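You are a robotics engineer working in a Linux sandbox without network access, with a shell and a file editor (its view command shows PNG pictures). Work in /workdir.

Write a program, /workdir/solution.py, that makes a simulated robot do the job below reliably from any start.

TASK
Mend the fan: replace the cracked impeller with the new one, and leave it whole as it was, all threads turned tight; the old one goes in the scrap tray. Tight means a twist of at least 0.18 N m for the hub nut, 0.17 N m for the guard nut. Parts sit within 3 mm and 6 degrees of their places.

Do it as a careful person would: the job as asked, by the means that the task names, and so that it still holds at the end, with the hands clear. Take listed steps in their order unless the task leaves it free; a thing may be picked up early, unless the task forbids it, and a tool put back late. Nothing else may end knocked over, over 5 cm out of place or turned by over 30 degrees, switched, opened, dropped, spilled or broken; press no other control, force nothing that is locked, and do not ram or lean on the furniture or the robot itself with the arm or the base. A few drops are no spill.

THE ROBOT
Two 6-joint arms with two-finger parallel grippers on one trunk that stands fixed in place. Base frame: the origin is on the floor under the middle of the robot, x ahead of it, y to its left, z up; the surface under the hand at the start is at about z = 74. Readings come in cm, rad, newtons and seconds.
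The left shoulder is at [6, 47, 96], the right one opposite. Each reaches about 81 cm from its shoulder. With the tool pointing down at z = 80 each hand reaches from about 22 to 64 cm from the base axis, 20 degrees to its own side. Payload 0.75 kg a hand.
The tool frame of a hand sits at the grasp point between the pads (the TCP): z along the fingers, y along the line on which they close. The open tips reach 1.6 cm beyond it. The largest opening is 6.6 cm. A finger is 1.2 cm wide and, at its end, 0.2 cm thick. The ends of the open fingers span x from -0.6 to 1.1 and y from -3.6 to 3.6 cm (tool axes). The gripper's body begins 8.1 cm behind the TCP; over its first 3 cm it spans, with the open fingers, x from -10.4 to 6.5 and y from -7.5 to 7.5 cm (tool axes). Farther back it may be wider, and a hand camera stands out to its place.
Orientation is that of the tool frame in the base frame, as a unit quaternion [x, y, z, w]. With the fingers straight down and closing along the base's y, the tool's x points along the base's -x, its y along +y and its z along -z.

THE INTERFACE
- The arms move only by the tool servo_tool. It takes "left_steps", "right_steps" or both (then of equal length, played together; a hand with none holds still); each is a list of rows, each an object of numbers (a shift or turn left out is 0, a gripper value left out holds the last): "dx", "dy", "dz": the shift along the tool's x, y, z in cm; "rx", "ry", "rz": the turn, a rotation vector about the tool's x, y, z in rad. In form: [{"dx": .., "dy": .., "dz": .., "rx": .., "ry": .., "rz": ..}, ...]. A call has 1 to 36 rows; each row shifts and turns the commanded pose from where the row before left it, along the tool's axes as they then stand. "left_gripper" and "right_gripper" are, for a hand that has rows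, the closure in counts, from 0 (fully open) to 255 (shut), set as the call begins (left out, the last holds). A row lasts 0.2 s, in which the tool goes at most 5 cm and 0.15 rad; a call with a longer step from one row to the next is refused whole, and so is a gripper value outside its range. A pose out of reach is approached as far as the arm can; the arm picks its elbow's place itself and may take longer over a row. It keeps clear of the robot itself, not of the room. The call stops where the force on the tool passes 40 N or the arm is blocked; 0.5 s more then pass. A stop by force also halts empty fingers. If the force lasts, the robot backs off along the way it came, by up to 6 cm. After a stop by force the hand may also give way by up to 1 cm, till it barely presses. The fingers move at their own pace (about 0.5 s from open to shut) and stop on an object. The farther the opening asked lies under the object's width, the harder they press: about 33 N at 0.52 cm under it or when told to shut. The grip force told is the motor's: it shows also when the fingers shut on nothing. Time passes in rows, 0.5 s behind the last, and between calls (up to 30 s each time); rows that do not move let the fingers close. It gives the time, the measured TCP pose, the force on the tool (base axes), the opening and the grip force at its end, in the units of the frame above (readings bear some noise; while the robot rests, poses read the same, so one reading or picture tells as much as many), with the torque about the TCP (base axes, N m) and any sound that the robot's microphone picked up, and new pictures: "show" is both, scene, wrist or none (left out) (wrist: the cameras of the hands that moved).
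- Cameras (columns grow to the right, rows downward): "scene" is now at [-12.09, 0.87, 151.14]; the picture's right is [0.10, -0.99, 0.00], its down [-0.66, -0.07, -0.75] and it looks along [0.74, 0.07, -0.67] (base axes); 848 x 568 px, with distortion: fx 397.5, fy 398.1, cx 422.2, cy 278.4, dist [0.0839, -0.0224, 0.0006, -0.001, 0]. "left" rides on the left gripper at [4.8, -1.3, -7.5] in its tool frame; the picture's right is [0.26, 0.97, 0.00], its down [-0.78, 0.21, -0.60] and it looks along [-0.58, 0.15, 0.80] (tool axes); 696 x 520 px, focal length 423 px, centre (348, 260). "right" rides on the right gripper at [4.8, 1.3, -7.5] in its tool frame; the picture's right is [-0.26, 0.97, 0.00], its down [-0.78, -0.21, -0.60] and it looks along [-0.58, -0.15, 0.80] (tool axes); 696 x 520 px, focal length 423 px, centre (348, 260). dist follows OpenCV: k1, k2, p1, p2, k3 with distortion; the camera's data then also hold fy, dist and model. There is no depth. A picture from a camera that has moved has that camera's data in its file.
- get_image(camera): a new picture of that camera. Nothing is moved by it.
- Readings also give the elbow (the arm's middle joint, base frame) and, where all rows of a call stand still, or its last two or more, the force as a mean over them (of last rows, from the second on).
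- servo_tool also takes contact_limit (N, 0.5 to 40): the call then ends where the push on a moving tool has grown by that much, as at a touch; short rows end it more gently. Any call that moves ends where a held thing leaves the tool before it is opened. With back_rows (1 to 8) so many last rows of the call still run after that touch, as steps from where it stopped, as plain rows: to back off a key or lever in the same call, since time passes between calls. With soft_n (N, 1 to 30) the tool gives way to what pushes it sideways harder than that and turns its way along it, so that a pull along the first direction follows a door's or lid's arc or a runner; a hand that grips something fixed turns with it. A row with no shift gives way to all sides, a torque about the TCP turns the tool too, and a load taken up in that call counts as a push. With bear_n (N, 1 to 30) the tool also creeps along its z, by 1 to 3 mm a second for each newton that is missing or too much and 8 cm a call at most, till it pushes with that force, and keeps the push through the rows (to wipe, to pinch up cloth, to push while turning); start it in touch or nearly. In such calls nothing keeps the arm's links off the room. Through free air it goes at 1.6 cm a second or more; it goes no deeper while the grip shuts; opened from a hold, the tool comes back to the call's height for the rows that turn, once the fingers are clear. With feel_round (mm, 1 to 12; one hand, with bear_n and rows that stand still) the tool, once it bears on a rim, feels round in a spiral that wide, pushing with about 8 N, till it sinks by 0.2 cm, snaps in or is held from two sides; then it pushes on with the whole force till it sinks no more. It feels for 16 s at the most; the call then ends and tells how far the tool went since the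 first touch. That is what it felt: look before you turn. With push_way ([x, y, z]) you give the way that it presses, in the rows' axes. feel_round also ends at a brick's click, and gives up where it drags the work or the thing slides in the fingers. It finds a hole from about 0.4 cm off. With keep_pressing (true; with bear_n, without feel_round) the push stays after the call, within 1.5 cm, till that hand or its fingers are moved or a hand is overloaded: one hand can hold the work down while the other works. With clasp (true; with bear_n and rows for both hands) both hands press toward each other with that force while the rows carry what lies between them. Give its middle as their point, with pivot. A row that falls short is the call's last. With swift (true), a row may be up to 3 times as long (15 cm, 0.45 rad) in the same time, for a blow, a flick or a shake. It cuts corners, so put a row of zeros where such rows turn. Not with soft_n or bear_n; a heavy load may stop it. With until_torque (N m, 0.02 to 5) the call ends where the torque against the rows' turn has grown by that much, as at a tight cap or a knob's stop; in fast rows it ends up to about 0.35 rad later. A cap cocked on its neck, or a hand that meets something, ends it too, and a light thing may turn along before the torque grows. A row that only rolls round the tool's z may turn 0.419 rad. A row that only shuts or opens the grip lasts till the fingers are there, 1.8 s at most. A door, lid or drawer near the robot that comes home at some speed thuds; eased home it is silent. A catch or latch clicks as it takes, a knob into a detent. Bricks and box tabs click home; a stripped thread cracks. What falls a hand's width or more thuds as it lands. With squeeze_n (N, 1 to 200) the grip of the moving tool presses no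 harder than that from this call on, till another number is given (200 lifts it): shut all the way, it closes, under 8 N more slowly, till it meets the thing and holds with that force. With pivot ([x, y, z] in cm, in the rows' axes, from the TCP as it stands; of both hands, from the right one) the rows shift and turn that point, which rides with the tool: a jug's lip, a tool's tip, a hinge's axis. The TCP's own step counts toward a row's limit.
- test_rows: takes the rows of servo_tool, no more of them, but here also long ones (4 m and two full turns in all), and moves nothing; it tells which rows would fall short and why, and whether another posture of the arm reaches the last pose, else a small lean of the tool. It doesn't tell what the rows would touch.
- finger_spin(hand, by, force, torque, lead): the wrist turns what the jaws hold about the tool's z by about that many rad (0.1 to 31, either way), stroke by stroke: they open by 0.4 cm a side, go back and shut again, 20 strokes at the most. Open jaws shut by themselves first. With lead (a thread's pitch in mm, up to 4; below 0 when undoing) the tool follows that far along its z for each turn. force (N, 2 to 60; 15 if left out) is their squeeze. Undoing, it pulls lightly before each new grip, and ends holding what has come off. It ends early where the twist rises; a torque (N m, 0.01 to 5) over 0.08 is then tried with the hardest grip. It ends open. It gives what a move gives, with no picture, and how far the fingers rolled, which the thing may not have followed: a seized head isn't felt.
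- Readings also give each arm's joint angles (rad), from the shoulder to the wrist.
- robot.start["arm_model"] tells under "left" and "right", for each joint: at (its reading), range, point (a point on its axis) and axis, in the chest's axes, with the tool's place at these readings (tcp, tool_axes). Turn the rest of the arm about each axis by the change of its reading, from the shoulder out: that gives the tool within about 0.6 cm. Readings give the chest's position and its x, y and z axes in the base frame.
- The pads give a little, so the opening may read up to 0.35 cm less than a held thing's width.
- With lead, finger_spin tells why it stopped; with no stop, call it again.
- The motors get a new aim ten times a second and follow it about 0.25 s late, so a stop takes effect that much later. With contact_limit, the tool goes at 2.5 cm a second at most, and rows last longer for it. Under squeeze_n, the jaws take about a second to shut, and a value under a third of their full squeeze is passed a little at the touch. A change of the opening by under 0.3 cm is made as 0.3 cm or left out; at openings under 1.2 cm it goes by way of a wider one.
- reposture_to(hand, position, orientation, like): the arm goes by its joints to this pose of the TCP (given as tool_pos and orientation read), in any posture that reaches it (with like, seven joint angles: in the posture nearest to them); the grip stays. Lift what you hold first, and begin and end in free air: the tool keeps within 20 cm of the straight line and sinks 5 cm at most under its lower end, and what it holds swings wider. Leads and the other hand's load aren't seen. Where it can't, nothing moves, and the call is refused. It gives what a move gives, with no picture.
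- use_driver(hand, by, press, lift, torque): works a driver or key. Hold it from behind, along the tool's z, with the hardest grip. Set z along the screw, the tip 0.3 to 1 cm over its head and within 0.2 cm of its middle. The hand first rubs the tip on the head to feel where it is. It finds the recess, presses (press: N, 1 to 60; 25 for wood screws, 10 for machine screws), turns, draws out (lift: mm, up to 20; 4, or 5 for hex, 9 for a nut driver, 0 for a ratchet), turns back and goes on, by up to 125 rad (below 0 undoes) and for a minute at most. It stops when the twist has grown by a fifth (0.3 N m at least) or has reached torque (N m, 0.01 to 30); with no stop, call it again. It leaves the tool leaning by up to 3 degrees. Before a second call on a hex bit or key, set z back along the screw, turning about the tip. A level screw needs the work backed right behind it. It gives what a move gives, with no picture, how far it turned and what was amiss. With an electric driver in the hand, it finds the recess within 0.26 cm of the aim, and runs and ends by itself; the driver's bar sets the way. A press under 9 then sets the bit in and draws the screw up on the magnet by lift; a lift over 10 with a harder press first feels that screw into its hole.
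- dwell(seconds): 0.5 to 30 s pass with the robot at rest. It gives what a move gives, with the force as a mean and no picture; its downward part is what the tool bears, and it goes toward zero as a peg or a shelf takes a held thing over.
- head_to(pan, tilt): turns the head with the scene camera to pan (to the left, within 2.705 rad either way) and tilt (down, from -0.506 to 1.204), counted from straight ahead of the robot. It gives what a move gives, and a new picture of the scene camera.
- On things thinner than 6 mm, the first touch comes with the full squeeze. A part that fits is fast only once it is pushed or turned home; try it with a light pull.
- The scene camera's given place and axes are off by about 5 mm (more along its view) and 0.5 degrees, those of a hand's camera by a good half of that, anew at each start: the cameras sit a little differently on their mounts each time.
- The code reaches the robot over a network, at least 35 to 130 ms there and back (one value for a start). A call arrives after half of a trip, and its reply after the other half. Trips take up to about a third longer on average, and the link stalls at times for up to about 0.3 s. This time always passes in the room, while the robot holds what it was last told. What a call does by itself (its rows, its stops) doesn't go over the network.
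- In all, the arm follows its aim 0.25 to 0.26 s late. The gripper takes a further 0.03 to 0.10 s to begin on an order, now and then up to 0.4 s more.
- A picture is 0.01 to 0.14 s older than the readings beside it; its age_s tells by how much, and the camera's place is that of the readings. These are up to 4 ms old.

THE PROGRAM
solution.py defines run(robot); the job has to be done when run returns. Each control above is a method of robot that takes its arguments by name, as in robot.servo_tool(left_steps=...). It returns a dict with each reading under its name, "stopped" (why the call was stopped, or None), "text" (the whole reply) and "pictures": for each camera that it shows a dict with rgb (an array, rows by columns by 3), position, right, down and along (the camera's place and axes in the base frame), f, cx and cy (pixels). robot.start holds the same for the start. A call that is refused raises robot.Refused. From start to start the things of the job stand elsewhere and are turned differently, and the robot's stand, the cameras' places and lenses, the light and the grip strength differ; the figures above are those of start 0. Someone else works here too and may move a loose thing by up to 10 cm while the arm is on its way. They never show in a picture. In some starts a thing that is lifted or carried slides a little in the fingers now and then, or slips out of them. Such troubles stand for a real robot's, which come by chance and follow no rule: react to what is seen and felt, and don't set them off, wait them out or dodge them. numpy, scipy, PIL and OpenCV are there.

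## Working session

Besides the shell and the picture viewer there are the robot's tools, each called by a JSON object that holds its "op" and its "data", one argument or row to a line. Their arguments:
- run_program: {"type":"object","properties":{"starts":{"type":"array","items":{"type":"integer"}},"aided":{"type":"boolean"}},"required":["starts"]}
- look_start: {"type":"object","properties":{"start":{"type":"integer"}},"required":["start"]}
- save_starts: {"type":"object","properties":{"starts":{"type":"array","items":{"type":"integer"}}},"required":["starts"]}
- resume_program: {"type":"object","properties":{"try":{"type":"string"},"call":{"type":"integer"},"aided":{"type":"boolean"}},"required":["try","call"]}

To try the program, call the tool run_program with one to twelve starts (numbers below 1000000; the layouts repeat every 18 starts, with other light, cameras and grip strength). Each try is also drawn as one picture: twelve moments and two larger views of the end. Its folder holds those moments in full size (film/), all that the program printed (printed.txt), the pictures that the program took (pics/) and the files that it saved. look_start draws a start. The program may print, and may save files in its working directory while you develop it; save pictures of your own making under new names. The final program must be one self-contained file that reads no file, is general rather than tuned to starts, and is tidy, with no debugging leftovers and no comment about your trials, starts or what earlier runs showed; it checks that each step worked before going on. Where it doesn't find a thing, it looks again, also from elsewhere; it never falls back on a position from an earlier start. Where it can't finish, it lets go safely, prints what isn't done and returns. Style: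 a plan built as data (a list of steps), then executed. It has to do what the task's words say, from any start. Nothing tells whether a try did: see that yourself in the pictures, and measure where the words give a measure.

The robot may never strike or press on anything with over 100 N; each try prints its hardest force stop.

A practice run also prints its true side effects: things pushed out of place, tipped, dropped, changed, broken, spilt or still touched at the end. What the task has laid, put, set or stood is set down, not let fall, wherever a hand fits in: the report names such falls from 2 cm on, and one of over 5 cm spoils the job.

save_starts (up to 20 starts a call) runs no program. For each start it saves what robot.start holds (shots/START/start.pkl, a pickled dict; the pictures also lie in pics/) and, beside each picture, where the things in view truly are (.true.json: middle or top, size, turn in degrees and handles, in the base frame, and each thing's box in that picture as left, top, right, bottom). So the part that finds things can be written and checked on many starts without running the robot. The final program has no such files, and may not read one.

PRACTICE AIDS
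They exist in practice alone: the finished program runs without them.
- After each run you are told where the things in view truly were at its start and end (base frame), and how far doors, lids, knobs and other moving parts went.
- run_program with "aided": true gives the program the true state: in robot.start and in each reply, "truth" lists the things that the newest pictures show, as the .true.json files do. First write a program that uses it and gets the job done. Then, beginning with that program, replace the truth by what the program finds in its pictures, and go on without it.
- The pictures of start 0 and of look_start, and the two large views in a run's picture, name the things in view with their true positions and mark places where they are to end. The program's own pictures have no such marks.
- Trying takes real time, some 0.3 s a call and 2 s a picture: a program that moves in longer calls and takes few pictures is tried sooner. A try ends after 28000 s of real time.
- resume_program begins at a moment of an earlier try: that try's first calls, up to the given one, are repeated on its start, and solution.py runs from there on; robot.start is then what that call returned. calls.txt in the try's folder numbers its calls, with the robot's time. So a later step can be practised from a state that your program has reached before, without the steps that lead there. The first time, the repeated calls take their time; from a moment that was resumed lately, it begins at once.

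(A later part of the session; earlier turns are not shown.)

```bash
cd /workdir && cat src/p1_geometry.py src/p2_vision.py
```

```text
from collections import namedtuple
from contextlib import suppress
from itertools import chain, combinations, product

import cv2
import numpy as np
from scipy import ndimage
from scipy.spatial.transform import Rotation

TABLE = 74.0
UP = np.array([0.0, 0.0, 1.0])
TURN = 2 * np.pi
THIRD = TURN / 3
DEGREE = TURN / 360
PITCH = 0.1


# ---------------------------------------------------------------- geometry

def pose(p=(0, 0, 0), turn=(0, 0, 0)):
    """A 4 x 4 pose from a place and a rotation vector or matrix."""
    T = np.eye(4)
    turn = np.asarray(turn, float)
    T[:3, :3] = (Rotation.from_matrix(turn) if turn.ndim == 2 else Rotation.from_rotvec(turn)).as_matrix()
    T[:3, 3] = p
    return T


def spin(angle):
    return pose(turn=(0, 0, angle))


def tip(angle):
    return pose(turn=(0, angle, 0))


def lifted(T, dz):
    return pose((0, 0, dz)) @ T


def apply(T, points):
    return np.asarray(points, float) @ T[:3, :3].T + T[:3, 3]


def rotvec(R):
    return Rotation.from_matrix(R[:3, :3]).as_rotvec()


def difference(A, B):
    """Shift and turn, in the base's axes, that lead from pose B to pose A."""
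    return np.r_[A[:3, 3] - B[:3, 3], rotvec(A[:3, :3] @ B[:3, :3].T)]


def nudged(T, step):
    return pose(T[:3, 3] + step[:3], pose(turn=step[3:])[:3, :3] @ T[:3, :3])


def heading(T):
    return np.arctan2(T[1, 0], T[0, 0])


def wrap(angle, period=2 * np.pi):
    return (angle + period / 2) % period - period / 2


def length(v):
    return float(np.linalg.norm(v))


inverse = np.linalg.inv
DOWNWARD = pose(turn=(np.pi, 0, 0))      # a tool that points down, its x along the x of the thing


# ---------------------------------------------------------------- fitting outlines to pictures

# Points along an outline: place, tangent, outward direction, the radius of a wire (0 for an edge),
# what tells the inside from the outside, and a weight.
Outline = namedtuple("Outline", "points tangents outward radius kind weight")
ANY, BLUE, RED, WHITE, DARK = range(5)


def outline(points, tangents, outward=None, radius=0.0, kind=ANY, weight=1.0):
    ones = np.ones(len(points))
    outward = np.zeros(3) if outward is None else outward
    return Outline(points, tangents * ones[:, None], outward * ones[:, None], radius * ones,
                   (kind * ones).astype(int), weight * ones)


def joined(parts):
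    return Outline(*(np.concatenate(field) for field in zip(*parts)))


def only(edges, keep):
    return Outline(*(field[keep] for field in edges))


def placed(T, edges):
    R = T[:3, :3]
    return edges._replace(points=apply(T, edges.points), tangents=edges.tangents @ R.T, outward=edges.outward @ R.T)


def circle(r, z, count=40, **how):
    a = (np.arange(count) + 0.5) * 2 * np.pi / count
    out = np.c_[np.cos(a), np.sin(a), 0 * a]
    return outline(r * out + z * UP, np.cross(UP, out), out, **how)


def line(a, b, count, **how):
    a, b = np.array(a, float), np.array(b, float)
    return outline(a + (b - a) * ((np.arange(count) + 0.5) / count)[:, None], (b - a) / length(b - a), **how)


def drum(eye, r, bottom, top, count=40, **how):
    """The silhouette of an upright cylinder's two rims, seen from above."""
    rim = circle(r, top, count, **how)
    rim.points[rim.outward @ eye > r, 2] = bottom
    return rim


def behind(eye, points, r, bottom, top, centre=(0, 0)):
    """Which points an upright cylinder hides from the eye."""
    hidden = np.zeros(len(points), bool)
    for z in np.linspace(bottom, top, 7):
        along = (z - points[:, 2]) / (eye[2] - points[:, 2])
        crossing = points + (eye - points) * along[:, None]
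        hidden |= (along > 1e-3) & (np.linalg.norm(crossing[:, :2] - centre, axis=1) < r)
    return hidden


class View:
    """A pinhole picture with its camera's pose, and a mask of what is not to be looked at."""

    def __init__(self, picture, camera):
        self.camera, self.f, self.rgb = camera, picture["f"], picture["rgb"]
        self.centre = np.array([picture["cx"], picture["cy"]]) - 0.5
        tone = cv2.GaussianBlur(np.sqrt(self.rgb.astype(np.float32) + 4), (0, 0), 0.8)
        r, g, b = cv2.split(tone)
        total = r + g + b
        self.tone = tone
        self.insides = cv2.merge([30 * (b - r) / total, 45 * (r - g) / total, 0.5 * b + 15 * (b - r) / total, -total / 3])
        self.masked = np.zeros(tone.shape[:2], np.uint8)
        self.masked[:4] = self.masked[-4:] = self.masked[:, :4] = self.masked[:, -4:] = 1

    def local(self, points):
        return (points - self.camera[:3, 3]) @ self.camera[:3, :3]

    def project(self, points):
        d = self.local(points)
        return self.centre + self.f * d[..., :2] / np.maximum(d[..., 2:], 0.5)

    def rays(self, pixels):
        pixels = np.atleast_2d(pixels)
        return np.c_[(pixels - self.centre) / self.f, np.ones(len(pixels))] @ self.camera[:3, :3].T

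    def on_plane(self, pixels, z):
        rays = self.rays(pixels)
        return self.camera[:3, 3] + rays * ((z - self.camera[2, 3]) / rays[:, 2:])

    def mask(self, pixels, margin=6):
        hull = cv2.convexHull(np.round(pixels).astype(np.int32))
        cv2.fillConvexPoly(self.masked, hull, 1)
        cv2.polylines(self.masked, [hull], True, 1, 2 * margin)

    def sees(self, points):
        x, y = np.clip(np.round(self.project(points)).astype(int), 0, np.array(self.masked.shape[::-1]) - 1).T
        return (self.masked[y, x] == 0) & (self.local(points)[:, 2] > 2)

    def trace(self, shape, T, clip=True):
        """The outline of a shape at pose T, with its pixels, their outward normals and the wires' half widths."""
        edges = placed(T, shape(apply(inverse(T), self.camera[:3, 3])))
        edges = only(edges, self.sees(edges.points) if clip else self.local(edges.points)[:, 2] > 2)
        pixels = self.project(edges.points)
        along = self.project(edges.points + 0.01 * edges.tangents) - pixels
        normals = along[:, ::-1] * [1, -1] / (np.linalg.norm(along, axis=1)[:, None] + 1e-9)
        normals[((self.project(edges.points + 0.01 * edges.outward) - pixels) * normals).sum(1) < 0] *= -1
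        return edges, pixels, normals, edges.radius * self.f / self.local(edges.points)[:, 2]

    def profiles(self, shape, T, reach):
        """How much the picture looks like the outline at each offset across it, from 0 to 1."""
        edges, pixels, normals, half = self.trace(shape, T)
        if not len(pixels):
            return edges, normals, np.zeros(3), np.zeros((0, 3))
        pad = 2 * int(half.max()) + 4
        steps = np.arange(-2 * reach - pad, 2 * reach + pad + 1) / 2
        beside = (normals[:, ::-1] * [1, -1])[:, None, None] * np.array([-1.5, 0, 1.5])[:, None]
        grid = (pixels[:, None, None] + normals[:, None, None] * steps[:, None, None] + beside).astype(np.float32)
        grid = grid.reshape(len(pixels), -1, 2)

        def slope(image):
            values = cv2.remap(image, grid, None, cv2.INTER_LINEAR, borderMode=cv2.BORDER_REPLICATE)
            return np.gradient(values.reshape(len(pixels), len(steps), 3, -1).mean(2), axis=1)

        rows, index = np.arange(len(pixels))[:, None], np.arange(pad, len(steps) - pad)
        inward, width = -slope(self.insides)[rows[:, 0], :, np.maximum(edges.kind - 1, 0)], np.round(2 * half).astype(int)[:, None]
        wire = np.sqrt(np.maximum(inward[rows, index + width], 0) * np.maximum(-inward[rows, index - width], 0))
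        strength = np.where(width > 0, wire, np.maximum(inward[rows, index], 0))
        strength = np.where(edges.kind[:, None] == ANY, np.linalg.norm(slope(self.tone)[rows, index], axis=2), strength)
        return edges, normals, steps[index], strength / (strength + 0.2)

    def match(self, shape, T, reach):
        """For each point of the outline: the offset to the picture's edge, its weight, and its slope by the pose."""
        edges, normals, steps, strength = self.profiles(shape, T, reach + 1)
        rows = np.arange(len(normals))
        index = (strength * np.exp(-0.25 * (steps / reach) ** 2))[:, 1:-1].argmax(1) + 1
        before, peak, after = (strength[rows, index + k] for k in (-1, 0, 1))
        offset = steps[index] + 0.25 * np.clip((before - after) / np.minimum(before - 2 * peak + after, -1e-9), -2, 2)
        d = self.local(edges.points)
        pull = np.c_[normals, -(normals * d[:, :2]).sum(1) / d[:, 2]] * (self.f / d[:, 2:]) @ self.camera[:3, :3].T
        return offset, np.clip(2.5 * peak - 0.4, 0, 1), edges.weight, np.c_[pull, np.cross(edges.points - T[:3, 3], pull)]


Fit = namedtuple("Fit", "pose support count")


def best(fits):
    return max(fits, key=lambda fit: fit.support)


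def refine(sights, T, spread, reaches=(8, 6, 4, 3, 2, 2), prior=None):
    """Pulls a pose onto the edges of (view, shape) pairs; spread is the doubt in its six parts (cm and rad, base axes)."""
    prior = T if prior is None else prior
    doubt = 1 / np.square(spread)
    for reach in reaches:
        offset, clear, weight, slope = (np.concatenate(x) for x in zip(*(v.match(s, T, reach) for v, s in sights)))
        step, known = np.zeros(6), difference(T, prior)
        for scale in (0.6 * reach, 0.4 * reach, 0.25 * reach, 0.25 * reach):
            w = clear * weight / (1 + ((offset - slope @ step) / scale) ** 2) / max(1, reach / 3)
            step = np.linalg.solve(slope.T @ (slope * w[:, None]) + np.diag(doubt), slope.T @ (w * offset) - doubt * known)
        T = nudged(T, step)
    agree = clear * (np.abs(offset - slope @ step) < 1.2)
    return Fit(T, float((agree * weight).sum() / (weight.sum() + 1e-9)), len(offset))


def search(view, shape, guesses, reach, keep=3):
    """The best few of some guessed poses, each slid across the picture by up to reach pixels."""
    blur = 1.5
    slopes = [np.concatenate([cv2.Sobel(cv2.GaussianBlur(image, (0, 0), blur), -1, *order) / 8
                              for image in (view.tone.mean(2, keepdims=True).repeat(2, 2), view.insides)], axis=2)[..., 1:]
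              for order in ((1, 0), (0, 1))]
    shifts = np.stack(np.meshgrid(*[np.arange(-reach, reach + 1, 3)] * 2), -1)
    limit = np.array(view.masked.shape[::-1]) - 1
    found = []
    for T in guesses:
        edges, pixels, normals, half = view.trace(shape, T, clip=False)
        near = np.all((pixels > -reach) & (pixels < limit + reach), axis=1)
        normals[(half > 0) & (np.arange(len(half)) % 2 > 0)] *= -1
        pixels = pixels + normals * np.where(half > 0, np.maximum(half, blur), 0)[:, None]
        edges, pixels, normals = only(edges, near), pixels[near], normals[near]
        x, y = np.moveaxis(np.clip(np.round(pixels).astype(int) + shifts[:, :, None], 0, limit), -1, 0)
        slope = slopes[0][y, x, edges.kind] * normals[:, 0] + slopes[1][y, x, edges.kind] * normals[:, 1]
        strength = np.where(edges.kind == ANY, np.abs(slope), np.maximum(-slope, 0))
        score = ((strength / (strength + 0.15) - 0.2) * (view.masked[y, x] == 0)) @ edges.weight
        peaks = np.argwhere(score == ndimage.maximum_filter(score, 5))
        for i, j in sorted(peaks, key=lambda ij: -score[tuple(ij)])[:keep]:
            middle = edges.points.mean(0) if len(pixels) else T[:3, 3]
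            there = view.on_plane(view.project(middle) + shifts[i, j], middle[2])[0]
            found.append((score[i, j], pose(there - middle) @ T))
    return [T for _, T in sorted(found, key=lambda f: -f[0])[:keep]]


def locate(view, shape, guess, spread, reach=30, turns=(0,), lifts=(0,)):
    """Finds a shape near a guessed pose: a coarse search, then the refinement that the edges bear out best."""
    guesses = [lifted(guess, dz) @ spin(a) for a in turns for dz in lifts]
    fits = [refine([(view, shape)], T, spread) for T in [guess] + search(view, shape, guesses, reach)]
    return max(fits, key=lambda fit: (fit.support - 0.2) * fit.count)


def discs(view):
    """The even, round patches of a picture: the middle of each, and its longer radius."""
    blurred = cv2.GaussianBlur(view.tone, (0, 0), 1.0)
    rough = np.sqrt(sum(cv2.Sobel(blurred, -1, *order) ** 2 for order in ((1, 0), (0, 1))).mean(2)) / 8
    found = []
    for level in (0.04, 0.06, 0.09, 0.13, 0.2):
        even = cv2.morphologyEx(np.uint8(rough < level), cv2.MORPH_OPEN, cv2.getStructuringElement(cv2.MORPH_ELLIPSE, (5, 5)))
        for contour in cv2.findContours(even, cv2.RETR_LIST, cv2.CHAIN_APPROX_NONE)[0]:
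            if 60 < len(contour) < 500:
                middle, axes, _ = cv2.fitEllipse(contour)
                oval = abs(cv2.contourArea(contour) - np.pi / 4 * np.prod(axes)) < 0.03 * np.prod(axes) and max(axes) < 3 * min(axes)
                if oval and all(length(other - middle) > 3 for other, _ in found):
                    found.append((np.array(middle), max(axes) / 2 + 2.5))
    return found


def rank(view, edges, poses):
    """How well an outline runs along the picture's edges and wires, at each of many poses."""
    slope = (cv2.Sobel(view.tone, -1, 1, 0) + 1j * cv2.Sobel(view.tone, -1, 0, 1)) / 8
    grain, energy = (ndimage.gaussian_filter(x.mean(2), 2.0) for x in (slope ** 2, np.abs(slope) ** 2))
    grain = -grain / (energy + 0.02) * (view.masked == 0)
    scores = []
    for some in np.array_split(poses, len(poses) // 500 + 1):
        pixels, ahead = (view.project(points @ some[:, :3, :3].transpose(0, 2, 1) + some[:, None, :3, 3])
                         for points in (edges.points, edges.points + 0.01 * edges.tangents))
        x, y = np.moveaxis(np.clip(np.round(pixels).astype(int), 0, np.array(grain.shape[::-1]) - 1), -1, 0)
        scores.append((grain[y, x] * np.exp(-2j * np.angle((ahead - pixels) @ (1, 1j)))).real @ edges.weight)
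    return np.concatenate(scores)


def tumbled(view, shape, top, place):
    """Fits a shape that may be tilted in any way; the middle of its top, at this height over its foot, shows at a place."""
    eye, edges, chance = view.camera[:3, 3], shape(200 * UP), np.random.default_rng(0)

    def poses(x):                                            # tilt (2), heading, distance, shift (3)
        T = np.tile(np.eye(4), (len(x), 1, 1))
        T[:, :3, :3] = (Rotation.from_rotvec(x[:, :3] * (1, 1, 0)) * Rotation.from_rotvec(x[:, :3] * UP)).as_matrix()
        T[:, :3, 3] = place + x[:, 3:4] * (place - eye) + x[:, 4:] - top * T[:, :3, 2]
        return T

    x = chance.uniform(-1, 1, (12000, 7)) * (1.2, 1.2, np.pi, 0.15, 0.1, 0.1, 0.1)
    for spread in (1, 0.6, 0.3):
        good = x[np.argsort(-rank(view, edges, poses(x)))[:20]]
        x = np.r_[good, good.repeat(100, 0) + spread * chance.normal(size=(2000, 7)) * (0.07, 0.07, 0.2, 0.02, 0.07, 0.07, 0.07)]
    return best(refine([(view, shape)], T, (1, 1, 1, 0.1, 0.1, 0.1)) for T in poses(good[:5]))


# ---------------------------------------------------------------- the hand's fingers and camera

FINGER_TIP = 1.755


def finger_edges(opening):
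    """For each finger: the two corners of its tip, and the directions in which its edges run back."""
    for side in (-1, 1):
        y = side * (opening / 2 - 0.01)
        yield (np.array([0.727, y, FINGER_TIP]), np.array([-0.251, y, FINGER_TIP]), np.array([0, side * 0.213, 0]),
               np.array([0.207, side * 0.419, -1]), np.array([-0.343, side * 0.092, -1]))


def fingers(opening):
    parts = []
    for front, back, thickness, outer, rear in finger_edges(opening):
        parts += [line(front, back, 16), line(back + 0.1 * rear, back + 2 * rear, 25),
                  line(front + thickness + 0.1 * outer, front + thickness + 2 * outer, 25)]
    return lambda eye: joined(parts)


def mask_fingers(view, tool, opening):
    for front, back, thickness, outer, rear in finger_edges(opening):
        tips = view.project(apply(tool, [front + thickness, back, front]))
        farther = view.project(apply(tool, [front + thickness + outer, back + rear]))
        view.mask(np.r_[tips, tips[:2] + 40 * (farther - tips[:2])])


BODY = np.array([*product(np.linspace(-10.4, 6.5, 7), np.linspace(-7.5, 7.5, 6), (-8.1, -11)), *product((-5, 0, 5), (-5, 0, 5), (-15, -20))])


def hand_points(opening):
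    """Points on the outside of the fingers, the gripper's body and the wrist."""
    return np.r_[BODY, [corner + back * way for front, rear_tip, thickness, outer, rear in finger_edges(opening) for back in (0, 1, 2, 4, 6, 8)
                        for corner, way in ((front + thickness, outer), (rear_tip, rear))]]
```

```bash
cd /workdir && cat src/p3_shapes.py src/p4_hand.py
```

```text
# ---------------------------------------------------------------- the parts, each upright on its own foot (cm)

class D:
    post_r = 9.9
    plate, plate_top = 10.95, 0.7
    nut_r, nut_neck, nut_head, nut_top, nut_seat, ridges = 1.22, 0.78, 1.05, 2.15, 10.6, 18
    ring_r = [3.0, 4.1, 5.2, 6.3, 7.4, 8.4]
    ring_z = [12.82, 12.82, 12.71, 12.375, 11.73, 10.64]
    wire, spoke = 0.14, 0.195
    knob_r, knob_foot, knob_top = 1.97, 12.48, 14.26
    rim_in, rim_out, rim_top = 8.112, 8.427, 10.14
    lug_half, lug_end = 1.06, 10.77
    stud_r, stud_face, stud_top = 0.3, 0.205, 11.35
    hub_nut_r, hub_nut_neck, hub_nut_head, hub_nut_top, hub_seat = 1.474, 0.78, 1.08, 2.11, 9.91
    hub_r, hub_top, hub_foot, shaft_top = 2.15, 4.1, 5.8, 10.88
    hub_face, hub_side, bore = 1.953, 3.9, 0.437
    blade_r = [2.6, 5.0, 7.4, 7.37, 7.37, 7.37, 7.37, 6.4, 5.2]
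    blade_a = [-0.177, -0.059, 0.0, -0.22, -0.44, -0.66, -0.889, -0.952, -1.022]
    blade_z = [2.07, 1.97, 1.89, 1.69, 1.32, 0.99, 0.65, 0.61, 0.54]
    eyelet_r, eyelet_top = 0.9, 10.56
    tray_x, tray_y, tray_floor, tray_belly, tray_top = 9.95, 9.2, 0.4, 1.3, 3.45


def post(k, z=0.0):
    return spin(k * THIRD) @ pose((D.post_r, 0, z))


def mounted(T, shape):
    back = inverse(T)
    return lambda eye: placed(T, shape(apply(back, eye)))


def together(*shapes):
    return lambda eye: joined([shape(eye) for shape in shapes])


def guard_nut(eye):
    return drum(eye, D.nut_r, D.nut_head, D.nut_top, 36, kind=BLUE, weight=2.0)


def hub_nut(eye):
    return drum(eye, D.hub_nut_r, D.hub_nut_head, D.hub_nut_top, 40, kind=RED, weight=2.0)


def stack(drums, kind):
    """The silhouette, from any side, of two cylinders (radius, bottom, top) on one axis."""
    def shape(eye):
        parts = []
        for (r, bottom, top), other in zip(drums, drums[::-1]):
            edges = []
            for z, sense in ((bottom, -1), (top, 1)):
                rim = circle(r, z, 40, kind=kind)
                edges.append(only(rim._replace(outward=rim.outward + sense * UP), (rim.outward @ eye > r) != (sense * (eye[2] - z) > 0)))
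                out = spin(np.arctan2(eye[1], eye[0]) + sense * np.arccos(r / max(r, length(eye[:2]))))[:3, 0]
                edges.append(line(r * out + bottom * UP, r * out + top * UP, 4, outward=out, kind=kind))
            edges = joined(edges)
            rays = edges.points[:, None] + np.linspace(-3, 3, 61)[:, None] * (edges.points - eye)[:, None] / length(eye)
            beyond = np.max([np.linalg.norm(rays[..., :2], axis=2) - other[0], other[1] - rays[..., 2], rays[..., 2] - other[2]], 0)
            parts.append(only(edges, beyond.min(1) > 0.03))
        return joined(parts)
    return shape


fallen_guard_nut = stack(((D.nut_r, D.nut_head, D.nut_top), (D.nut_neck, 0, D.nut_head)), BLUE)
fallen_hub_nut = stack(((D.hub_nut_r, D.hub_nut_head, D.hub_nut_top), (D.hub_nut_neck, 0, D.hub_nut_head)), RED)


def hub(eye):
    face, side = circle(D.hub_face, D.hub_top, 36), circle(D.hub_r, D.hub_side, 36)
    return joined([face, only(side, side.outward @ eye > 0), circle(D.bore, D.hub_top, 16, kind=DARK, weight=2.0)])


def blade_corners():
    return np.c_[D.blade_r * np.cos(D.blade_a), D.blade_r * np.sin(D.blade_a), D.blade_z]


def blades(eye):
    corners = blade_corners()
    blade = joined([line(a, b, 5) for a, b in zip(corners, corners[1:])])
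    edges = joined([placed(spin(k * 2 * np.pi / 5), blade) for k in range(5)])
    return only(edges, ~behind(eye, edges.points, D.hub_r + 0.1, 0, D.hub_top))


impeller = together(hub, blades)


def lug(eye):
    """A lug and its stud, in the frame of their post."""
    root, end = D.rim_out + 0.15 - D.post_r, D.lug_end - D.post_r
    corners = [(x, side * D.lug_half, D.rim_top) for x, side in ((root, -1), (end, -1), (end, 1), (root, 1))]
    return joined([line(a, b, 10) for a, b in zip(corners, corners[1:])] + [circle(D.stud_face, D.stud_top, 12)])


def frame(eye):
    rim = [circle(D.rim_out, D.rim_top, 90), circle(D.rim_in, D.rim_top, 90)]
    return joined(rim + [placed(post(k), lug(eye)) for k in range(3)] + [plate(eye)])


def slab(eye, halves, foot, top, corner, kind):
    """The silhouette of a flat box without its corners, seen from above."""
    sides = []
    for k in range(4):
        x, y = halves[k % 2], halves[1 - k % 2] - corner
        side = placed(spin(k * np.pi / 2), line((x, -y, top), (x, y, top), 36, outward=np.array([1, 0, 0]), kind=kind))
        if side.outward[0] @ eye > x:
            side.points[:, 2] = foot
        sides.append(side)
    return joined(sides)


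def plate(eye):
    edges = slab(eye, (D.plate, D.plate), 0, D.plate_top, 0, BLUE)
    return only(edges, ~behind(eye, edges.points, 8.8, 5, 11.5))


def tray(eye):
    return slab(eye, (D.tray_x, D.tray_y), D.tray_belly, D.tray_top, 1.5, RED)


def guard(eye):
    """The guard, in the frame of the fan that it sits on."""
    parts = [circle(r, z, int(10 * r), radius=D.wire, kind=DARK) for r, z in zip(D.ring_r, D.ring_z)]
    bends = np.c_[D.ring_r, np.zeros(6), D.ring_z]
    spoke = joined([line(a + 0.25 * (b - a), a + 0.75 * (b - a), 3, radius=D.spoke, kind=DARK) for a, b in zip(bends, bends[1:])])
    wires = joined(parts + [placed(spin(k * np.pi / 3), spoke) for k in range(6)])
    wires = only(wires, ~behind(eye, wires.points, D.knob_r + 0.2, D.knob_foot, D.knob_top))
    return joined([wires, drum(eye, D.knob_r, D.knob_foot, D.knob_top, 40)])


def eyelet(eye):
    rim = drum(eye, D.eyelet_r, D.rim_top, D.eyelet_top, 24, kind=DARK, weight=2.0)
    return only(rim, rim.outward[:, 0] > -0.9)


def stud(eye):
    """A stud that stands out of its eyelet, with what shows of the lug."""
    edges = lug(eye)
    edges = only(edges, ~behind(eye, edges.points, D.eyelet_r + 0.15, D.rim_top, D.eyelet_top))
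    shoulder = circle(D.stud_r, D.stud_top - 0.1, 16, kind=WHITE, weight=2.0)
    across = np.cross(UP, eye) / length(eye[:2])
    sides = [line(D.stud_r * out + 10.8 * UP, D.stud_r * out + 11.2 * UP, 4, outward=out, kind=WHITE, weight=2.0)
             for out in (across, -across)]
    return joined([edges, only(shoulder, shoulder.outward @ eye < 0)] + sides)


GUARD_SEAT = pose((0, 0, D.rim_top))
loose_guard = mounted(inverse(GUARD_SEAT), together(guard, *(mounted(post(k), eyelet) for k in range(3))))


def knurl(view, T):
    """By how much a guard nut at pose T has to be turned for its ridges to meet those in the picture; None if they don't show."""
    def far_rim(eye):
        rim = circle(D.nut_r, D.nut_top - 0.05, 180, kind=BLUE)
        return only(rim, rim.outward @ eye < -0.15 * length(eye[:2]))

    offset, clear, _, _ = view.match(far_rim, T, 5)
    if clear.sum() < 25:
        return None
    out = view.trace(far_rim, T)[0].outward @ T[:3, :3]
    around = np.arctan2(out[:, 1], out[:, 0])
    waves = np.array([wave(n * around) for n in (D.ridges, 1, 2) for wave in (np.cos, np.sin)] + [np.ones(len(out))]).T
    weight = clear
    for _ in range(3):
        parts = np.linalg.lstsq(waves * weight[:, None], offset * weight, rcond=None)[0]
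        weight = clear / (1 + ((offset - waves @ parts) / 0.8) ** 2)
    return np.arctan2(parts[1], parts[0]) / D.ridges if length(parts[:2]) > 0.3 else None


# Groups of points whose convex hulls cover a part, to mask it out of a picture while it is held.

def rings(r, *heights):
    return np.concatenate([circle(r, z, 16).points for z in heights])


def guard_hulls():
    hulls = [rings(D.knob_r, D.knob_foot, D.knob_top)] + [apply(post(k), rings(D.eyelet_r, D.rim_top, D.eyelet_top)) for k in range(3)]
    bends = np.c_[[D.knob_r] + D.ring_r, np.zeros(7), D.ring_z[:1] + D.ring_z]
    wires = [circle(r, z, 30).points[np.arange(-1, 30)] for r, z in zip(D.ring_r, D.ring_z)]
    for wire in wires + [apply(spin(k * np.pi / 3), bends) for k in range(6)]:
        hulls += list(np.stack([wire[1:], wire[:-1]], 1))
    return [hull - D.rim_top * UP for hull in hulls]


NUT_HULLS = [np.r_[rings(D.nut_r, D.nut_head, D.nut_top), rings(D.nut_neck, 0)]]
HUB_NUT_HULLS = [np.r_[rings(D.hub_nut_r, D.hub_nut_head, D.hub_nut_top), rings(D.hub_nut_neck, 0)]]
IMPELLER_HULLS = [rings(D.hub_r, 0, D.hub_top)] + [apply(spin(k * 2 * np.pi / 5), np.r_[blade_corners(), [[1.6, -1.5, 0.3], [2.1, -0.3, 2.1]]])
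                                                   for k in range(5)]
PLATE_CORNERS = D.plate * np.array([[1, 1, 0], [-1, 1, 0], [-1, -1, 0], [1, -1, 0]])
FAN_HULLS = [PLATE_CORNERS, np.r_[rings(9.2, 0, 12), rings(3, D.knob_top)]] + [apply(post(k), rings(1.4, 0, 13)) for k in range(3)]
# ---------------------------------------------------------------- an arm with its hand

JOINTS = [0, 1, 3, 4, 5, 6]                                  # the third reading is a dummy
STICTION = np.array([6, -13, 10, 8, 8, 9]) * 1e-3            # rad that a joint trails by; signs keep the wiggle small
GREATEST_LAG = np.array([1.6, 1.2, 2.4, 0.06, 0.06, 0.06])   # how far the command may be set off from where the tool is wanted
WIDEST = 6.6
ROLL_LIMIT = 2.88


class Trouble(Exception):
    """A step didn't work."""


class OutOfReach(Trouble):
    pass


def camera_pose(picture):
    return pose(picture["position"], np.stack([picture[axis] for axis in ("right", "down", "along")], 1))


class Hand:
    def __init__(self, robot, side):
        self.robot, self.side = robot, side
        model = robot.start["arm_model"][side]
        chest = pose(robot.start["chest position"], np.array(robot.start["chest axes"]).T)
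        self.zero = np.array(model["at"])[JOINTS]
        self.points = apply(chest, np.array(model["point"])[JOINTS])
        self.axes = np.array(model["axis"])[JOINTS] @ chest[:3, :3].T
        self.axes /= np.linalg.norm(self.axes, axis=1)[:, None]
        self.rest = chest @ pose(model["tcp"], np.array(model["tool_axes"]).T)
        self.roll_sense = np.sign(self.axes[5] @ self.rest[:3, 2])
        self.shoulder = self.points[0, :2]
        self.read(robot.start)
        self.aim, self.lag = self.tool, np.zeros(6)
        self.load, self.held = None, None                    # the loose part in the fingers, and its pose in the tool's frame
        self.mount = inverse(self.tool) @ camera_pose(robot.start["pictures"][side])

    def read(self, reply):
        side = self.side
        self.joints = np.array(reply[side + "_joint angles"])[JOINTS]
        self.tool = pose(reply[side + "_tool_pos"], Rotation.from_quat(reply[side + "_orientation"]).as_matrix())
        self.force, self.torque = np.array(reply[side + "_wrist_force"]), np.array(reply[side + "_torque"])
        self.opening, self.wrist = reply[side + "_opening"], self.roll_sense * self.joints[5]
        self.latest = None                                   # the picture taken since

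    def forward(self, joints):
        """The tool's pose at these joint angles, and how it changes with each of them."""
        T, axes, points = np.eye(4), [], []
        for axis, point, angle in zip(self.axes, self.points, joints - self.zero):
            axes.append(T[:3, :3] @ axis)
            points.append(apply(T, point))
            T = T @ pose(point, axis * angle) @ pose(-point)
        T = T @ self.rest
        return T, np.r_[np.cross(axes, T[:3, 3] - points).T, np.transpose(axes)]

    def solve(self, T):
        """Joint angles for a pose of the tool."""
        joints = self.joints.copy()
        for _ in range(60):
            now, slope = self.forward(joints)
            step = np.linalg.lstsq(slope, difference(T, now), rcond=None)[0]
            joints += step * min(1, 0.4 / (np.abs(step).max() + 1e-12))
            if np.abs(step).max() < 1e-5:
                joints[5] = wrap(joints[5])
                return joints
        raise OutOfReach("a place is out of the %s arm's reach" % self.side)

    def outward(self, T):
        way = np.r_[T[:2, 3] - self.shoulder, 0]
        return way / length(way)

    def reaches(self, T, spare=1.0):
        try:
            self.solve(pose(spare * self.outward(T)) @ T)
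        except OutOfReach:
            return False
        return True

    def within_reach(self, T, spare=1.0):
        """T, drawn towards the shoulder as far as it has to be."""
        for _ in range(30):
            if self.reaches(T, spare):
                break
            T = pose(-self.outward(T)) @ T
        return T

    def roll_at(self, T):
        """The wrist's roll at a pose, counted about the tool's z."""
        return self.roll_sense * self.solve(self.within_reach(T, 0))[5]

    def rolled(self, T, roll):
        """The same place and lean as T, with the wrist at this roll."""
        return T @ spin(roll - self.roll_at(T))

    def over(self, T, tips, roll=None, lean=None):
        """The tool on the z axis of pose T with its tips at some height.

        It is turned like T, or has the wrist at a roll, or leans outward with the camera on top.
        """
        tool = T @ pose((0, 0, tips))
        if lean is not None:
            out = self.outward(T)
            tool = tool @ spin(np.arctan2(out[1], out[0]) + 0.35 - heading(T))
        tool = tool @ DOWNWARD @ tip(lean or 0) @ pose((0, 0, -FINGER_TIP))
        return tool if roll is None else self.rolled(tool, roll)

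    def carrying(self, T, roll):
        """The upright tool's pose that puts its round load at T, turned so that the wrist is at this roll."""
        for _ in range(3):
            T = T @ spin(self.roll_at(T @ inverse(self.held)) - roll)
        return T @ inverse(self.held)

    def strain(self, T):
        """How ill a pose and the way down to it suit the arm: 0 if well, and endless if they can't be had."""
        try:
            joints = np.array([self.solve(P) for P in (pose(self.outward(T)) @ T, T, self.within_reach(lifted(T, 12)))])
        except OutOfReach:
            return np.inf
        swivel, bend, roll = joints[:, 3:].T
        if np.abs(roll).max() > ROLL_LIMIT or np.ptp(roll) > 1.5 or np.abs(swivel).max() > 1.3 or bend.min() < 0.25 or bend.max() > 2.1:
            return np.inf
        return 2 * max(0.6 - bend.min(), 0)

    def lean_for(self, T, tips):
        """The least lean with which the tips get to this height over T."""
        for lean in np.arange(0, 0.66, 0.05):
            if self.reaches(self.over(T, tips, lean=lean), 1.5):
                return lean
        raise OutOfReach("a part lies out of the %s arm's reach" % self.side)

    def play(self, poses, width=None):
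        """Runs the commanded pose through these poses, and sees to it that the arm isn't stopped and keeps its load."""
        for first in range(0, len(poses), 36):
            rows, aim = [], self.aim
            for T in poses[first:first + 36]:
                step, aim = inverse(aim) @ T, T
                rows.append(dict(zip(("dx", "dy", "dz", "rx", "ry", "rz"), map(float, np.r_[step[:3, 3], rotvec(step)]))))
            order = {self.side + "_steps": rows}
            if width is not None:
                order[self.side + "_gripper"] = int(round(255 * (1 - width / WIDEST)))
            reply = self.robot.servo_tool(**order)
            self.read(reply)
            self.aim = self.tool if reply["stopped"] else aim
            if self.load and (self.opening < 0.5 or "left the tool" in (reply["stopped"] or "")):
                part, self.load = self.load, None
                part.pose, part.astray = self.tool @ self.held, True
                raise Trouble("the %s slipped out of the fingers" % part.name)
            if reply["stopped"]:
                raise Trouble("the %s arm was stopped: %s" % (self.side, reply["stopped"]))

    def way(self, T, step=3.5, first=None):
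        """Poses on the straight way from the commanded pose to T, the wrist rolling within its range."""
        first = self.aim if first is None else first
        rolls = self.roll_at(first), self.roll_at(T)
        start = first @ spin(-rolls[0])
        change = difference(T @ spin(-rolls[1]), start)
        turn = length(change[3:]) + abs(rolls[1] - rolls[0])
        count = int(np.ceil(max(length(change[:3]) / step, turn / 0.14, 1)))
        return [nudged(start, change * t) @ spin(np.interp(t, (0, 1), rolls)) for t in np.arange(1, count + 1) / count]

    def move(self, T, width=None):
        self.play(self.way(nudged(T, self.lag)), width)

    def shift(self, by, step=3.5):
        self.play(self.way(pose(by) @ self.aim, step))

    def travel(self, T, height, width=None):
        """Goes to T by way of a safe height."""
        here, goal = nudged(self.aim, -self.lag), self.within_reach(T)
        stations = [self.within_reach(lifted(P, height - P[2, 3])) for P in (here, goal) if P[2, 3] < height - 0.5]
        poses = []
        for station in stations + [goal]:
            poses += self.way(nudged(station, self.lag), first=poses[-1] if poses else None)
        self.play(poses, width)

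    def grip(self, width):
        self.play([self.aim], width)

    def roll(self, to, rise=0.0, width=None):
        """Rolls the wrist; with a width, the fingers go there first."""
        angle = to - self.roll_at(self.aim)
        count = int(np.ceil(abs(angle) / 0.41 + 1e-6))
        self.play([self.aim @ pose((0, 0, -rise * t), (0, 0, angle * t)) for t in np.arange(width is None, count + 1) / count], width)

    def learn(self, miss):
        self.lag = np.clip(self.lag + miss, -GREATEST_LAG, GREATEST_LAG)

    def settle(self, T, within=0.1, tries=2):
        """Brings the read pose to T: a dying wiggle frees the joints from their friction, and what is left is corrected."""
        slope = self.forward(self.solve(T))[1]
        for _ in range(tries):
            goal = nudged(T, self.lag)
            self.play(self.way(goal) + [nudged(goal, slope @ STICTION * 1.5 * (1 - 0.08 * i) * (-1) ** i) for i in range(10)] + [goal])
            miss = difference(T, self.tool)
            if self.force[2] > 14 and miss[2] < -0.3:
                raise Trouble("the %s hand bears on something" % self.side)
            self.learn(miss)
            if length(miss[:3]) < within and length(miss[3:]) < 0.012:
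                break

    def wiggle(self):
        slope = self.forward(self.joints)[1]
        self.play([nudged(self.aim, slope @ STICTION * 1.3 * (1 - 0.08 * i) * (-1) ** i) for i in range(10)] + [self.aim])

    def run_up(self, T):
        """A step back from T, from which each joint comes in the way that it goes on turning when the tool sinks."""
        slope = self.forward(self.solve(T))[1]
        sinking = np.linalg.solve(slope, np.r_[-UP, 0, 0, 0])
        return -2.6 * slope @ (np.where(np.abs(sinking) > 0.001, np.sign(sinking), 1) * np.abs(STICTION))

    def poise(self, T, within=0.08, tries=3):
        """Brings the read pose to T so that the tool can sink from there without swerving."""
        back = self.run_up(T)
        for _ in range(tries):
            goal = nudged(T, self.lag)
            self.play(self.way(nudged(goal, back)) + [nudged(goal, back * t) for t in (1, 0.75, 0.5, 0.25, 0)])
            miss = difference(T, self.tool)
            self.learn(miss * (1 if length(miss[:3]) > 0.25 else 0.5))
            if length(miss[:2]) < within and abs(miss[2]) < 0.25:
                break

    def tap(self, T):
        """Lifts off and comes down gently on T, and a little farther; gives where the tool got to from T."""
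        back, goal = self.run_up(T), nudged(T, self.lag)
        self.play([lifted(self.aim, z) for z in (1, 2, 2)] + [nudged(lifted(goal, 0.4), back * t) for t in (1, 1, 0.7, 0.4, 0.15, 0)]
                  + [lifted(goal, z) for z in np.linspace(0.22, -0.25, 5)])
        miss = difference(T, self.tool)
        self.learn(0.4 * miss * [1, 1, 0, 0, 0, 1])
        return -miss[:3]

    def lower(self, depth, step, force, down=-UP):
        """Sinks step by step until the tool bears on something; tells whether it does."""
        free = self.force[2]
        for _ in range(int(round(depth / step))):
            self.shift(step * down)
            if self.force[2] - free > force:
                return True
            free = min(free, (free + self.force[2]) / 2 + 0.5)
        return False

    def pull(self, height, step, force, up=UP):
        """Rises step by step; if that takes force, it goes back and tells that the thing in the fingers is fast."""
        start = self.aim
        for _ in range(int(round(height / step))):
            self.shift(step * up, 0.4)
            if self.force[2] < -force:
                self.play(self.way(start, 0.4))
                return True
        return False

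    def picture(self):
        if self.latest is None:
            self.latest = self.robot.get_image(camera=self.side)["pictures"][self.side]
        return self.latest

    def look(self):
        view = View(self.picture(), self.tool @ self.mount)
        mask_fingers(view, self.tool, self.opening)
        return view

    def look_past_load(self):
        view = self.look()
        for hull in self.load.hulls if self.load else ():
            view.mask(view.project(apply(self.tool @ self.held, hull)))
        return view

    def calibrate(self):
        """Finds where the camera sits on the hand, from the fingers' outlines at two openings."""
        sights = []
        for width in (WIDEST, 2.4):
            self.grip(width)
            sights.append((View(self.picture(), np.eye(4)), mounted(inverse(self.mount), fingers(self.opening))))
        spread = (0.3, 0.3, 0.3, 0.006, 0.006, 0.006)
        starts = search(*sights[0], [pose((0, 0, z)) for z in (-0.5, -0.25, 0, 0.25, 0.5)], 45, keep=5)
        fit = best(refine(sights, T, spread, prior=np.eye(4)) for T in starts)
        if fit.support < 0.8:
            raise Trouble("the %s camera doesn't show the fingers clearly" % self.side)
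        self.mount = self.mount @ inverse(fit.pose)
```

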